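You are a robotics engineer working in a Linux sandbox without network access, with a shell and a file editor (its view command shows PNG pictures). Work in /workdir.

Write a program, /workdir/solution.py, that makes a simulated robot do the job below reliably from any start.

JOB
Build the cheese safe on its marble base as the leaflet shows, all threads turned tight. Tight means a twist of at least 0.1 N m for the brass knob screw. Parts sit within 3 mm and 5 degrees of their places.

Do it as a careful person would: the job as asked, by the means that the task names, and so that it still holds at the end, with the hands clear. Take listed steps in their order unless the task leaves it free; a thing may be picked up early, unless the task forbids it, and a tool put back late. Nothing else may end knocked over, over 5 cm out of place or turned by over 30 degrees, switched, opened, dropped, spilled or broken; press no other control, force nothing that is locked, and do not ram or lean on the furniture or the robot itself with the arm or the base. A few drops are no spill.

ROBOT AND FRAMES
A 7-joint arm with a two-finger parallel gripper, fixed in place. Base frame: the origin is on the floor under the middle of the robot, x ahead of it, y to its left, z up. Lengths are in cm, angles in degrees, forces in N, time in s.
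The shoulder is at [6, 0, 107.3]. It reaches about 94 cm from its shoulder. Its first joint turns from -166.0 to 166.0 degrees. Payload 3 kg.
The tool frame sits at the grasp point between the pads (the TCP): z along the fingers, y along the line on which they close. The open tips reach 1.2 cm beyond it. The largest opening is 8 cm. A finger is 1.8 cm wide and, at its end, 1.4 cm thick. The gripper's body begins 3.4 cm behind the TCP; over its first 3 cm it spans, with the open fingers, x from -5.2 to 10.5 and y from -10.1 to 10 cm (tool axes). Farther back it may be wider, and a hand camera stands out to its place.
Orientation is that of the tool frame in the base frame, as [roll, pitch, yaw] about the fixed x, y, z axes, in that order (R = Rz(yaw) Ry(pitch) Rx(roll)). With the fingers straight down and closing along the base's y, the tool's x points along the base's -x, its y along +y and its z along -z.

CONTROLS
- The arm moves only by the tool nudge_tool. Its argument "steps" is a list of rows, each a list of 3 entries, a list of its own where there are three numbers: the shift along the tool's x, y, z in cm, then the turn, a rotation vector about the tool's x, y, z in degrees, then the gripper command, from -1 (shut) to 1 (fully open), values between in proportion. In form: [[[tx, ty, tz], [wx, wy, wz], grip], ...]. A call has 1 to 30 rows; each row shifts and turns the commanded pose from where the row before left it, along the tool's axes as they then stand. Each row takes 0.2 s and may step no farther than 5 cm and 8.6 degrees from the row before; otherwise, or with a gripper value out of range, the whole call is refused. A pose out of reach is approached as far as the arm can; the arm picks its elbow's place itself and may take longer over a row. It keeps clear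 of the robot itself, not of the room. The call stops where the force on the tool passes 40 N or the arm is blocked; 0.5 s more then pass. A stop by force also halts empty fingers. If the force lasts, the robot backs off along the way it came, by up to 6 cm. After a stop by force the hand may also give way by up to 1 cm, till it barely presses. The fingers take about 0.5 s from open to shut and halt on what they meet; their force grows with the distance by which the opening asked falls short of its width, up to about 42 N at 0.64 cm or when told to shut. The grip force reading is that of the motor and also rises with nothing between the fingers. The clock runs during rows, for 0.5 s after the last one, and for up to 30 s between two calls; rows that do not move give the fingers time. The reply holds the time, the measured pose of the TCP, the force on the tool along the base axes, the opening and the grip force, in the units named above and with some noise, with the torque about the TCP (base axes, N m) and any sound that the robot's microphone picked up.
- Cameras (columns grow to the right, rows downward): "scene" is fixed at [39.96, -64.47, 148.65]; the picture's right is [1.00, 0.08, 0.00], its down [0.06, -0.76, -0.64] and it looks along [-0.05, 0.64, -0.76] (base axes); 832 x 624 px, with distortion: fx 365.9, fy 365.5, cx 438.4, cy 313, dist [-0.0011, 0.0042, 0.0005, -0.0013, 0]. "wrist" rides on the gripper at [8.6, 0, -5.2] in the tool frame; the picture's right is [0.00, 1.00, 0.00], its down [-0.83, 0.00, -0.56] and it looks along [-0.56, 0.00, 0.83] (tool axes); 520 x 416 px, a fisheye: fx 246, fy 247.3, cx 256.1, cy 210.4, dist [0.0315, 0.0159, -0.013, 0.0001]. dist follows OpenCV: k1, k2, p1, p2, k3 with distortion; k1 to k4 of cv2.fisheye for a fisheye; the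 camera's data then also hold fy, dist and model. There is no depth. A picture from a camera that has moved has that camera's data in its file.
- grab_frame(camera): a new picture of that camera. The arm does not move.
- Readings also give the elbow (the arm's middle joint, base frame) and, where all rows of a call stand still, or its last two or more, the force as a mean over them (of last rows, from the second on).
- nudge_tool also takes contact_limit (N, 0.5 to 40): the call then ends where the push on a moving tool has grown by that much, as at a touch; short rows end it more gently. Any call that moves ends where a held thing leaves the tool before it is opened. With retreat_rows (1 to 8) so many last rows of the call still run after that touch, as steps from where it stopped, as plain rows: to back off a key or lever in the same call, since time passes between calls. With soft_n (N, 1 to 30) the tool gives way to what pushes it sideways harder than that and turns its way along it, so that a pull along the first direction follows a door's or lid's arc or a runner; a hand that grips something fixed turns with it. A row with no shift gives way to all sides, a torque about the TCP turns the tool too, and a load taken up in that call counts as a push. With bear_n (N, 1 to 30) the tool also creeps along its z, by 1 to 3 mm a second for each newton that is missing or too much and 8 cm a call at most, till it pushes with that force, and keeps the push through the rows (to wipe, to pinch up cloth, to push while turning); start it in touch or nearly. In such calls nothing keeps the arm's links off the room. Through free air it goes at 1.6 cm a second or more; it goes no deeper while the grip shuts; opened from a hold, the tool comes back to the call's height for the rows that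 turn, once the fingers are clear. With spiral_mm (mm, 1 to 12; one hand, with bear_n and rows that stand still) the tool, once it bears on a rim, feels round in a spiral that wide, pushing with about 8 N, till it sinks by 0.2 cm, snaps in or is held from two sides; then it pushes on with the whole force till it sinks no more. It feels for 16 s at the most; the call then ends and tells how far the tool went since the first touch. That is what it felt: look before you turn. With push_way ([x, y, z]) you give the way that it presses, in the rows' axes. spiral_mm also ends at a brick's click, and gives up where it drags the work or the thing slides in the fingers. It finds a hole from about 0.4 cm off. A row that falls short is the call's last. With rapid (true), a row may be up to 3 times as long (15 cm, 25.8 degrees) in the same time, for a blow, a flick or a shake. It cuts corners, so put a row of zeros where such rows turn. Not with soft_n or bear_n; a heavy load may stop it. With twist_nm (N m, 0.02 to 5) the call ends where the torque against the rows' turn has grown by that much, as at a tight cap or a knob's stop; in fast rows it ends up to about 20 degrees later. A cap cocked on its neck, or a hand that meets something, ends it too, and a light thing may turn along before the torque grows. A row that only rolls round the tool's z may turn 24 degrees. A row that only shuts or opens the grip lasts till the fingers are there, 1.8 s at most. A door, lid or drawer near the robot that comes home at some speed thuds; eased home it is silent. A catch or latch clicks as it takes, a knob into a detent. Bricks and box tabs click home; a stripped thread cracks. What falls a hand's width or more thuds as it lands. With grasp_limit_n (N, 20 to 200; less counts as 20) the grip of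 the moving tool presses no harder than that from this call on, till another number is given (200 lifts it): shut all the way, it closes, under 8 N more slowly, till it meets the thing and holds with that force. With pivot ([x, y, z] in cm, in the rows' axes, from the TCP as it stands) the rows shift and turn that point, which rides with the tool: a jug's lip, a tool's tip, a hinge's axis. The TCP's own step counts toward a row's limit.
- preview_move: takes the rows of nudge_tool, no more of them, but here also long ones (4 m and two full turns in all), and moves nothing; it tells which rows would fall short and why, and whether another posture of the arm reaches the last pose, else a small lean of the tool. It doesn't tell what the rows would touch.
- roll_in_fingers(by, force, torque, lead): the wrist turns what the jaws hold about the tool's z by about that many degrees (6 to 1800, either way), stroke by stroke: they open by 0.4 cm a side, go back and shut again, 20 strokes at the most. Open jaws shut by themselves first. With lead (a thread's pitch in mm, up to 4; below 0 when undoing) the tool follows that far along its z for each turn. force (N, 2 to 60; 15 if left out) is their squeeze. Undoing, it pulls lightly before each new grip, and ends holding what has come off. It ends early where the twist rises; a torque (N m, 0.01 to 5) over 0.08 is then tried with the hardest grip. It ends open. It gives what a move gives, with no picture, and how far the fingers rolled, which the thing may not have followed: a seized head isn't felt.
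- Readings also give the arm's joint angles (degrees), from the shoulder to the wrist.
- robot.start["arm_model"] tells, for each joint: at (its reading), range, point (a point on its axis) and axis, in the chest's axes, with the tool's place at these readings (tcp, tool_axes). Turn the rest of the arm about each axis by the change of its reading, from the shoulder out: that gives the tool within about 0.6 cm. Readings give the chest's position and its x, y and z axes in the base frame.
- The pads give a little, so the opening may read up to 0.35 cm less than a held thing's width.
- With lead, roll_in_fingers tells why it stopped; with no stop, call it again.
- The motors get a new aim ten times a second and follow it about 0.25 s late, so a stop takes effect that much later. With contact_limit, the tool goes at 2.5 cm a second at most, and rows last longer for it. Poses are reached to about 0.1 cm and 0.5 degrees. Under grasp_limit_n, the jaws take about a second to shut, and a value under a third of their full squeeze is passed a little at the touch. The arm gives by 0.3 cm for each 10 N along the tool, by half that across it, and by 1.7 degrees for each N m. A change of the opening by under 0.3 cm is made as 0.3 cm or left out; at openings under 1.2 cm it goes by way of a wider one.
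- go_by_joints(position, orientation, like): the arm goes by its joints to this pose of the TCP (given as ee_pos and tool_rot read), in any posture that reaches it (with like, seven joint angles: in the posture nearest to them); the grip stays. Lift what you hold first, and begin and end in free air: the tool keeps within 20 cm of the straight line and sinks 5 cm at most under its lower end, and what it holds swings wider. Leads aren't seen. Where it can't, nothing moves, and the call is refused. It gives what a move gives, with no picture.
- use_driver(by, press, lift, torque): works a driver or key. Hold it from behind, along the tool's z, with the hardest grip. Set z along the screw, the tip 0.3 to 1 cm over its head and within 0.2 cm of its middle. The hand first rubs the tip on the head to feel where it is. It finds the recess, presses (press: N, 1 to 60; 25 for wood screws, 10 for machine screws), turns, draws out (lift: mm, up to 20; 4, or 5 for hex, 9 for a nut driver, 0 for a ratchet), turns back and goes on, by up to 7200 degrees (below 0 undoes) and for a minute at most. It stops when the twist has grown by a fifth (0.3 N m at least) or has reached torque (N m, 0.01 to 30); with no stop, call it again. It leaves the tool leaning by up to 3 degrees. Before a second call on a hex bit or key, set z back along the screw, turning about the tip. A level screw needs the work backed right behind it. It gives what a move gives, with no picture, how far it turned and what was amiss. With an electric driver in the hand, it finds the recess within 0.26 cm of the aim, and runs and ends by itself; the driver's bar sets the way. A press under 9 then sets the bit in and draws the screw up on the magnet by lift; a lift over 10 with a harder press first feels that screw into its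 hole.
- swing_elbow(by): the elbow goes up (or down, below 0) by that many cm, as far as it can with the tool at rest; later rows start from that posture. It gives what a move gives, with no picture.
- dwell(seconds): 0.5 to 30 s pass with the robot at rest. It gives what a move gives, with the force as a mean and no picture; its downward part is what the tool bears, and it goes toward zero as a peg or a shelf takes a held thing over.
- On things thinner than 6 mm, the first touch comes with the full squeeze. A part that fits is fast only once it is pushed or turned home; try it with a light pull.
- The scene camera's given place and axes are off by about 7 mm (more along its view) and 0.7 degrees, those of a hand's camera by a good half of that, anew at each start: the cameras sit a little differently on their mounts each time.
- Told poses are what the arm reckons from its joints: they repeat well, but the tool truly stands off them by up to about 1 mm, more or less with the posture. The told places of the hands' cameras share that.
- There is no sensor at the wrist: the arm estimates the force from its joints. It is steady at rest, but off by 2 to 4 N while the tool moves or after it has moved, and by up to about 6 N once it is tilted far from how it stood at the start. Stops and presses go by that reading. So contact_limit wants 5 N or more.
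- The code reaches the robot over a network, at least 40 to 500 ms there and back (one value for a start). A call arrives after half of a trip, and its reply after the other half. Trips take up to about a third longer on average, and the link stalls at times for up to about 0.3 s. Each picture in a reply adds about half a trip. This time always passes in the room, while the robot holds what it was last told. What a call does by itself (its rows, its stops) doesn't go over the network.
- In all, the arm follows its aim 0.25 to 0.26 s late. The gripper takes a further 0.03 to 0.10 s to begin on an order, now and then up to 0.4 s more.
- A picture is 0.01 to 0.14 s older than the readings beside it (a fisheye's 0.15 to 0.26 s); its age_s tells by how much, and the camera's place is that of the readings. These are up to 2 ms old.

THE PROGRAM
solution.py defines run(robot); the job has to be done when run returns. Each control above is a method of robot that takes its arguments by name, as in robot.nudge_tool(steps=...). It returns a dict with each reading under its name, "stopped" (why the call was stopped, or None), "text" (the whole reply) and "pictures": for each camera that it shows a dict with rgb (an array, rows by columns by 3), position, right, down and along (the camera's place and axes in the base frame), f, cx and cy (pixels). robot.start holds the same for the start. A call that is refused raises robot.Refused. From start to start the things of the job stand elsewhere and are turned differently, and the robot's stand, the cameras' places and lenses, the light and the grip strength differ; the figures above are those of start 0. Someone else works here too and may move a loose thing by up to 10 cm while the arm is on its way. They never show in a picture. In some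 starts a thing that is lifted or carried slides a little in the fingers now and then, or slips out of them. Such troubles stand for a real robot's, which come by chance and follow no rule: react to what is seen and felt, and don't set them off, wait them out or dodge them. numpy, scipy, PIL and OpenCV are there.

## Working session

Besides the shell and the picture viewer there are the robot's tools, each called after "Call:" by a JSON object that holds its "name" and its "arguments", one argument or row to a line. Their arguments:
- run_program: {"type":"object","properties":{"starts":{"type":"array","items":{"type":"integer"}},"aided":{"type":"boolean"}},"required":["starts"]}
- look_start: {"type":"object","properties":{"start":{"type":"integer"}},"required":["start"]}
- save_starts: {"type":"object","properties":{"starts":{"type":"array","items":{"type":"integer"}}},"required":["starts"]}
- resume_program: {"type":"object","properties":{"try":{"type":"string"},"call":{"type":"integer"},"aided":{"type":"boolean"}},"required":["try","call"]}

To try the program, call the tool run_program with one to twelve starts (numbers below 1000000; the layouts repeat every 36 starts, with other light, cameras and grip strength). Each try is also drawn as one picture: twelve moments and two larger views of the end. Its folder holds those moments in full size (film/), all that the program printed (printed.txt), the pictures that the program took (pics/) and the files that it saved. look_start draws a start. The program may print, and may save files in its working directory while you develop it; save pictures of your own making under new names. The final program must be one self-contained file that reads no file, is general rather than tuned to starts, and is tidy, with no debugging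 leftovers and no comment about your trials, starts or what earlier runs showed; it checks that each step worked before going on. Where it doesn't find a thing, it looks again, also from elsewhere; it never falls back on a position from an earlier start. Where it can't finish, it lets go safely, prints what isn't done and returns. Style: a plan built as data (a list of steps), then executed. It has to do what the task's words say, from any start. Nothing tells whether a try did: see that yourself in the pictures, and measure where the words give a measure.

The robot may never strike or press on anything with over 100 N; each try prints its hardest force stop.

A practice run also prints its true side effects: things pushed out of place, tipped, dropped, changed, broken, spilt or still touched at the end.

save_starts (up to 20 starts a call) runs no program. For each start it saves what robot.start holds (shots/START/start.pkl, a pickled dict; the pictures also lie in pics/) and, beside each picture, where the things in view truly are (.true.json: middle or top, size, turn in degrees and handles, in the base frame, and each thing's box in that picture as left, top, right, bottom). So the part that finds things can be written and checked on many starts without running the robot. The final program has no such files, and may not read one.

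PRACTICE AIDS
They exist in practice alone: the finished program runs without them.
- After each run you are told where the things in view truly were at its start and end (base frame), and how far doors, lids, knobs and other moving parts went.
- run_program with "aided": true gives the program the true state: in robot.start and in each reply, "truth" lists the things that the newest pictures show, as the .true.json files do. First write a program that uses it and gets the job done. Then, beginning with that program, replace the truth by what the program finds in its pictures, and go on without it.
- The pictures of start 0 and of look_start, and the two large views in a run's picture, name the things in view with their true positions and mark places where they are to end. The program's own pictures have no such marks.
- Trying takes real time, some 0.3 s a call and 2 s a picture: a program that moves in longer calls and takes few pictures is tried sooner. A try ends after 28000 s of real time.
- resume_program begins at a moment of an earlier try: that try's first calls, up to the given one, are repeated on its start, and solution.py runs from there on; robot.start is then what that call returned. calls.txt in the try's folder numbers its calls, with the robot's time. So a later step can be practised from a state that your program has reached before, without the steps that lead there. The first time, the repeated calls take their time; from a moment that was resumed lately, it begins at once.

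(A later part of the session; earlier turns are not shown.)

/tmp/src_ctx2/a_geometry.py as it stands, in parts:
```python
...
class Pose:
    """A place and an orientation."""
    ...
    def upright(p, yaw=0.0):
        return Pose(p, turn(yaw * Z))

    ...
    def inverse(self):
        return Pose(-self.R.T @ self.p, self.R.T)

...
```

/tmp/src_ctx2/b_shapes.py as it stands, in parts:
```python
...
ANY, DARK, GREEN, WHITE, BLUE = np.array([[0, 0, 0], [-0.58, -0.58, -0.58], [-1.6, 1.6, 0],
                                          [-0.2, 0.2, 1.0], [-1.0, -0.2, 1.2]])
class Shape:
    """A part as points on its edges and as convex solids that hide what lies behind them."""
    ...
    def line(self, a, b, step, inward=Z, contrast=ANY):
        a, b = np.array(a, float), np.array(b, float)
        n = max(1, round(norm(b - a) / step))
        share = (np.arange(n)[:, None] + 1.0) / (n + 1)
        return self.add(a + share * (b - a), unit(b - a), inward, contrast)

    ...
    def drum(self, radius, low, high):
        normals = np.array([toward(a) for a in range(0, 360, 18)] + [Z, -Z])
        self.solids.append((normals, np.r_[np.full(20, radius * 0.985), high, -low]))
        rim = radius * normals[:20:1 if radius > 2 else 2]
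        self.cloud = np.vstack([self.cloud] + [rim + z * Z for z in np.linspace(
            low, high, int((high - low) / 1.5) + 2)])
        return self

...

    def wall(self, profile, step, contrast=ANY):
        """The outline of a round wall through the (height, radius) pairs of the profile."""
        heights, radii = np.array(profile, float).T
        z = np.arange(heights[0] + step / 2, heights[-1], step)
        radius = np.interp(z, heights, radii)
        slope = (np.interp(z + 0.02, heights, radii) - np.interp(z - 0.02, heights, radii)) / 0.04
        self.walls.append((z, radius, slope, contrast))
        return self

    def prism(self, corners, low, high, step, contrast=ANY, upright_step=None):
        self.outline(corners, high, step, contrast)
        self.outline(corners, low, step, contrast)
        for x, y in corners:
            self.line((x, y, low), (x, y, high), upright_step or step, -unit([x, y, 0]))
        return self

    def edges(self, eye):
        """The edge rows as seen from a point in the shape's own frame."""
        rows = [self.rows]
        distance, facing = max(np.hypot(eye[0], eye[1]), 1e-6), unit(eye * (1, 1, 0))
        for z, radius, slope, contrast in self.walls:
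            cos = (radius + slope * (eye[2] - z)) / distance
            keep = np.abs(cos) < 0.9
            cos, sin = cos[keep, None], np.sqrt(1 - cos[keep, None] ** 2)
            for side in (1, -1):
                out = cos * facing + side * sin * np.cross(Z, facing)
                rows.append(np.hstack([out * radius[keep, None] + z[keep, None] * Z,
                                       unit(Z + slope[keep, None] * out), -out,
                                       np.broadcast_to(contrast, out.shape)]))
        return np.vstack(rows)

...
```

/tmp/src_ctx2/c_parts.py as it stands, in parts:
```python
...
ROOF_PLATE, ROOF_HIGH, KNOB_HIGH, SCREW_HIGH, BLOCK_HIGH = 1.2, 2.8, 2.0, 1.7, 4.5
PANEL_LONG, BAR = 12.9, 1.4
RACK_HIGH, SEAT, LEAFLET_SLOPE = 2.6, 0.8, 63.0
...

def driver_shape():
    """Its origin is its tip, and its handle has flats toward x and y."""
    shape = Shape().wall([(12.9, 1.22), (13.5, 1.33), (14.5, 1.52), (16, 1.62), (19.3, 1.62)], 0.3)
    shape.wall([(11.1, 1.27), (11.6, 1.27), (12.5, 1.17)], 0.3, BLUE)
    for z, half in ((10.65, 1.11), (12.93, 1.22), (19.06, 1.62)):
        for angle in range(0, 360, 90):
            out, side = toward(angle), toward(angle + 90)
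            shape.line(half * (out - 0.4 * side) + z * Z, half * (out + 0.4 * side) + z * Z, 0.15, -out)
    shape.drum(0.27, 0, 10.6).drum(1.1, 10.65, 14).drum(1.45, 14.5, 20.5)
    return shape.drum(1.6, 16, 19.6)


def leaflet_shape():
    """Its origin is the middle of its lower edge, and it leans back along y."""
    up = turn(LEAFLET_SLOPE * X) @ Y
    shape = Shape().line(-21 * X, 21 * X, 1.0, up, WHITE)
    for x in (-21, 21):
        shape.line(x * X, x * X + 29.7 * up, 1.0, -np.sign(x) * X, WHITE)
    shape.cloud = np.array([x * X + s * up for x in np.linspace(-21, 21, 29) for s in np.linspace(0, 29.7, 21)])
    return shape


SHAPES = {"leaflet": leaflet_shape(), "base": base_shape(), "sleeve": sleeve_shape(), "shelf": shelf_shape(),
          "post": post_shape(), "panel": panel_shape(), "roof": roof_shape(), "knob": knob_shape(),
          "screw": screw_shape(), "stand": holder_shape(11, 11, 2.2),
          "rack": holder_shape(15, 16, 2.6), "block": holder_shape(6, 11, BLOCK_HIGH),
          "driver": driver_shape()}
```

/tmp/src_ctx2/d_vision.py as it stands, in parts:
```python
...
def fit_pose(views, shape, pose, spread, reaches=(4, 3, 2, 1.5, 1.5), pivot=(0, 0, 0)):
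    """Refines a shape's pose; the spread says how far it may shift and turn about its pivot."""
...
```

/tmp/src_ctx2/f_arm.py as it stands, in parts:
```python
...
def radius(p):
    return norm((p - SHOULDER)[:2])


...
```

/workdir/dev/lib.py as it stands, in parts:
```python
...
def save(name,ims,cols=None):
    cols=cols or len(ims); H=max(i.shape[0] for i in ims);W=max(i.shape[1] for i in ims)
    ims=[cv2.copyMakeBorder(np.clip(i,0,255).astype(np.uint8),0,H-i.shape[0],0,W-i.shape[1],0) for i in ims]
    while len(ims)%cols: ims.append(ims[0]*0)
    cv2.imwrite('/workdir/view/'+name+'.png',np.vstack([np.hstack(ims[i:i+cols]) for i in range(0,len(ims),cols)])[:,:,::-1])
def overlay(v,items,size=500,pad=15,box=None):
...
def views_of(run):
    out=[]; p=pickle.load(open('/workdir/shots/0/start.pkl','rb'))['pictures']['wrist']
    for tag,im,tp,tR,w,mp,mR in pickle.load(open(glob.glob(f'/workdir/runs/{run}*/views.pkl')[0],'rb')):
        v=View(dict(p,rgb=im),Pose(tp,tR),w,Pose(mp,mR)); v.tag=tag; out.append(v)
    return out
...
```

View /workdir/view/a.png

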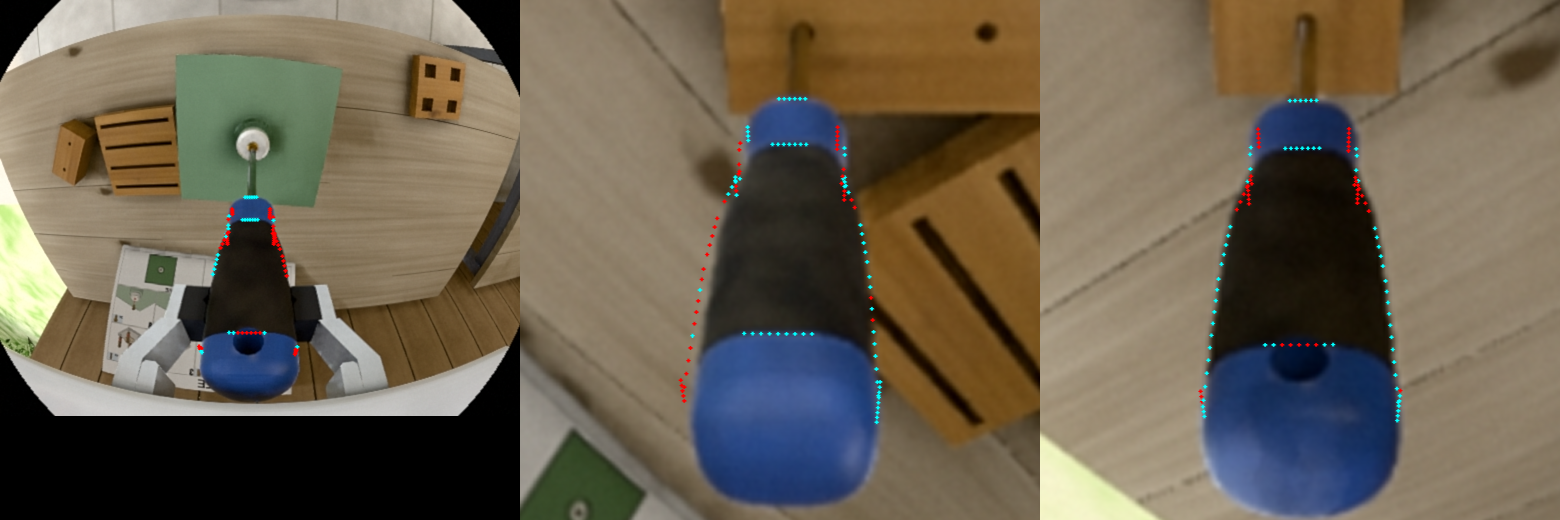

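```bash
cd /workdir && python3 - <<'EOF'
p='src/b_shapes.py'; s=open(p).read()
s=s.replace('''    def wall(self, profile, step, contrast=ANY):
        """The outline of a round wall through the (height, radius) pairs of the profile."""''','''    def wall(self, profile, step, contrast=ANY, oval=1.0):
        """The outline of a round wall through (height, radius) pairs; oval scales it along y."""''')
s=s.replace("self.walls.append((z, radius, slope, contrast))","self.walls.append((z, radius, slope, contrast, oval))")
s=s.replace("for z, radius, slope, contrast in self.walls:","for z, radius, slope, contrast, oval in self.walls:")
s=s.replace("np.hstack([out * radius[keep, None] + z[keep, None] * Z,","np.hstack([out * (1, oval, 0) * radius[keep, None] + z[keep, None] * Z,")
i=s.index("    def prism("); j=s.index("    def edges(")
s=s[:i]+s[j:]
open(p,'w').write(s)
p='src/c_parts.py'; s=open(p).read()
i=s.index("def driver_shape"); j=s.index("def leaflet_shape")
s=s[:i]+'''def driver_shape():
    """Its origin is its tip. Its handle has flats toward x and y, and is wider along x."""
    shape = Shape().wall([(13.1, 1.33), (13.9, 1.5), (14.7, 1.58), (15.5, 1.62), (19.3, 1.63)], 0.4, oval=OVAL)
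    shape.wall([(10.8, 1.32), (11.8, 1.25), (12.6, 1.25)], 0.3, BLUE, OVAL).wall([(0.8, 0.28), (8, 0.28)], 0.6)
    for z, half_x, half_y in ((10.65, 1.2, 1.11), (12.93, 1.32, 1.22)):
        for out, half in ((X, half_x), (-X, half_x), (Y, half_y), (-Y, half_y)):
            side = np.cross(Z, out)
            shape.line(half * (out - 0.4 * side) + z * Z, half * (out + 0.4 * side) + z * Z, 0.15, -out)
    shape.drum(0.27, 0, 10.6).drum(1.1, 10.65, 14).drum(1.4, 14.5, DRIVER_LONG)
    shape.cloud = np.vstack([shape.cloud, Shape().drum(1.6, 14.5, 20).cloud])
    return shape


'''+s[j:]
s=s.replace("PANEL_LONG, BAR = 12.9, 1.4","PANEL_LONG, BAR, DRIVER_LONG, OVAL = 12.9, 1.4, 20.6, 0.91")
open(p,'w').write(s)
EOF
cat > /tmp/t.py <<'EOF'
exec(open('/workdir/dev/lib.py').read())
V=views_of('019'); D=SHAPES['driver']
drv=Pose.upright([66.2,-40.6,74],-125)@Pose([0,3,.5])
for ov in (.86,.89,.91,.93):
    OVAL=ov; D=driver_shape(); f=fit_pose(V[:2],D,drv,(.3,.3,.05,.5,.5,0),pivot=(0,0,10)); print(ov,f.x,f.quality)
OVAL=.89; D=driver_shape(); f=fit_pose(V[:2],D,drv,(.3,.3,.05,.5,.5,0),pivot=(0,0,10))
ims=[overlay(V[i],[(D,f.pose)],520,pad=30) for i in (0,1)]
for i in (3,4,5,6,7,12):
    g=fit_pose([V[i]],D,V[2].tool.inverse()@f.pose and V[i].tool@V[2].tool.inverse()@f.pose,(.1,.1,.05,1,1,0),pivot=(0,0,17.7)); print((V[i].tool.inverse()@g.pose).p,g.quality)
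ims.append(overlay(V[12],[(D,g.pose)],520))
save('a',ims,3)
EOF
python3 /tmp/t.py
```

```text
0.86 [-0.044  0.094  0.036 -0.205  0.074  0.   ] 0.5518867924528302
0.89 [-0.049  0.122  0.024 -0.281  0.081  0.   ] 0.5613207547169812
0.91 [-0.051  0.133  0.009 -0.596  0.104  0.   ] 0.6320754716981132
0.93 [-0.05   0.121  0.018 -0.582  0.061  0.   ] 0.6650943396226415
[-0.104  0.031 17.592] 0.6
[-0.117 -0.027 17.593] 0.7555555555555555
[-0.067  0.002 17.593] 0.6777777777777778
[-0.069 -0.001 17.591] 0.6777777777777778
[-0.077 -0.019 17.592] 0.7666666666666667
[-0.075  0.034 17.593] 0.7
```

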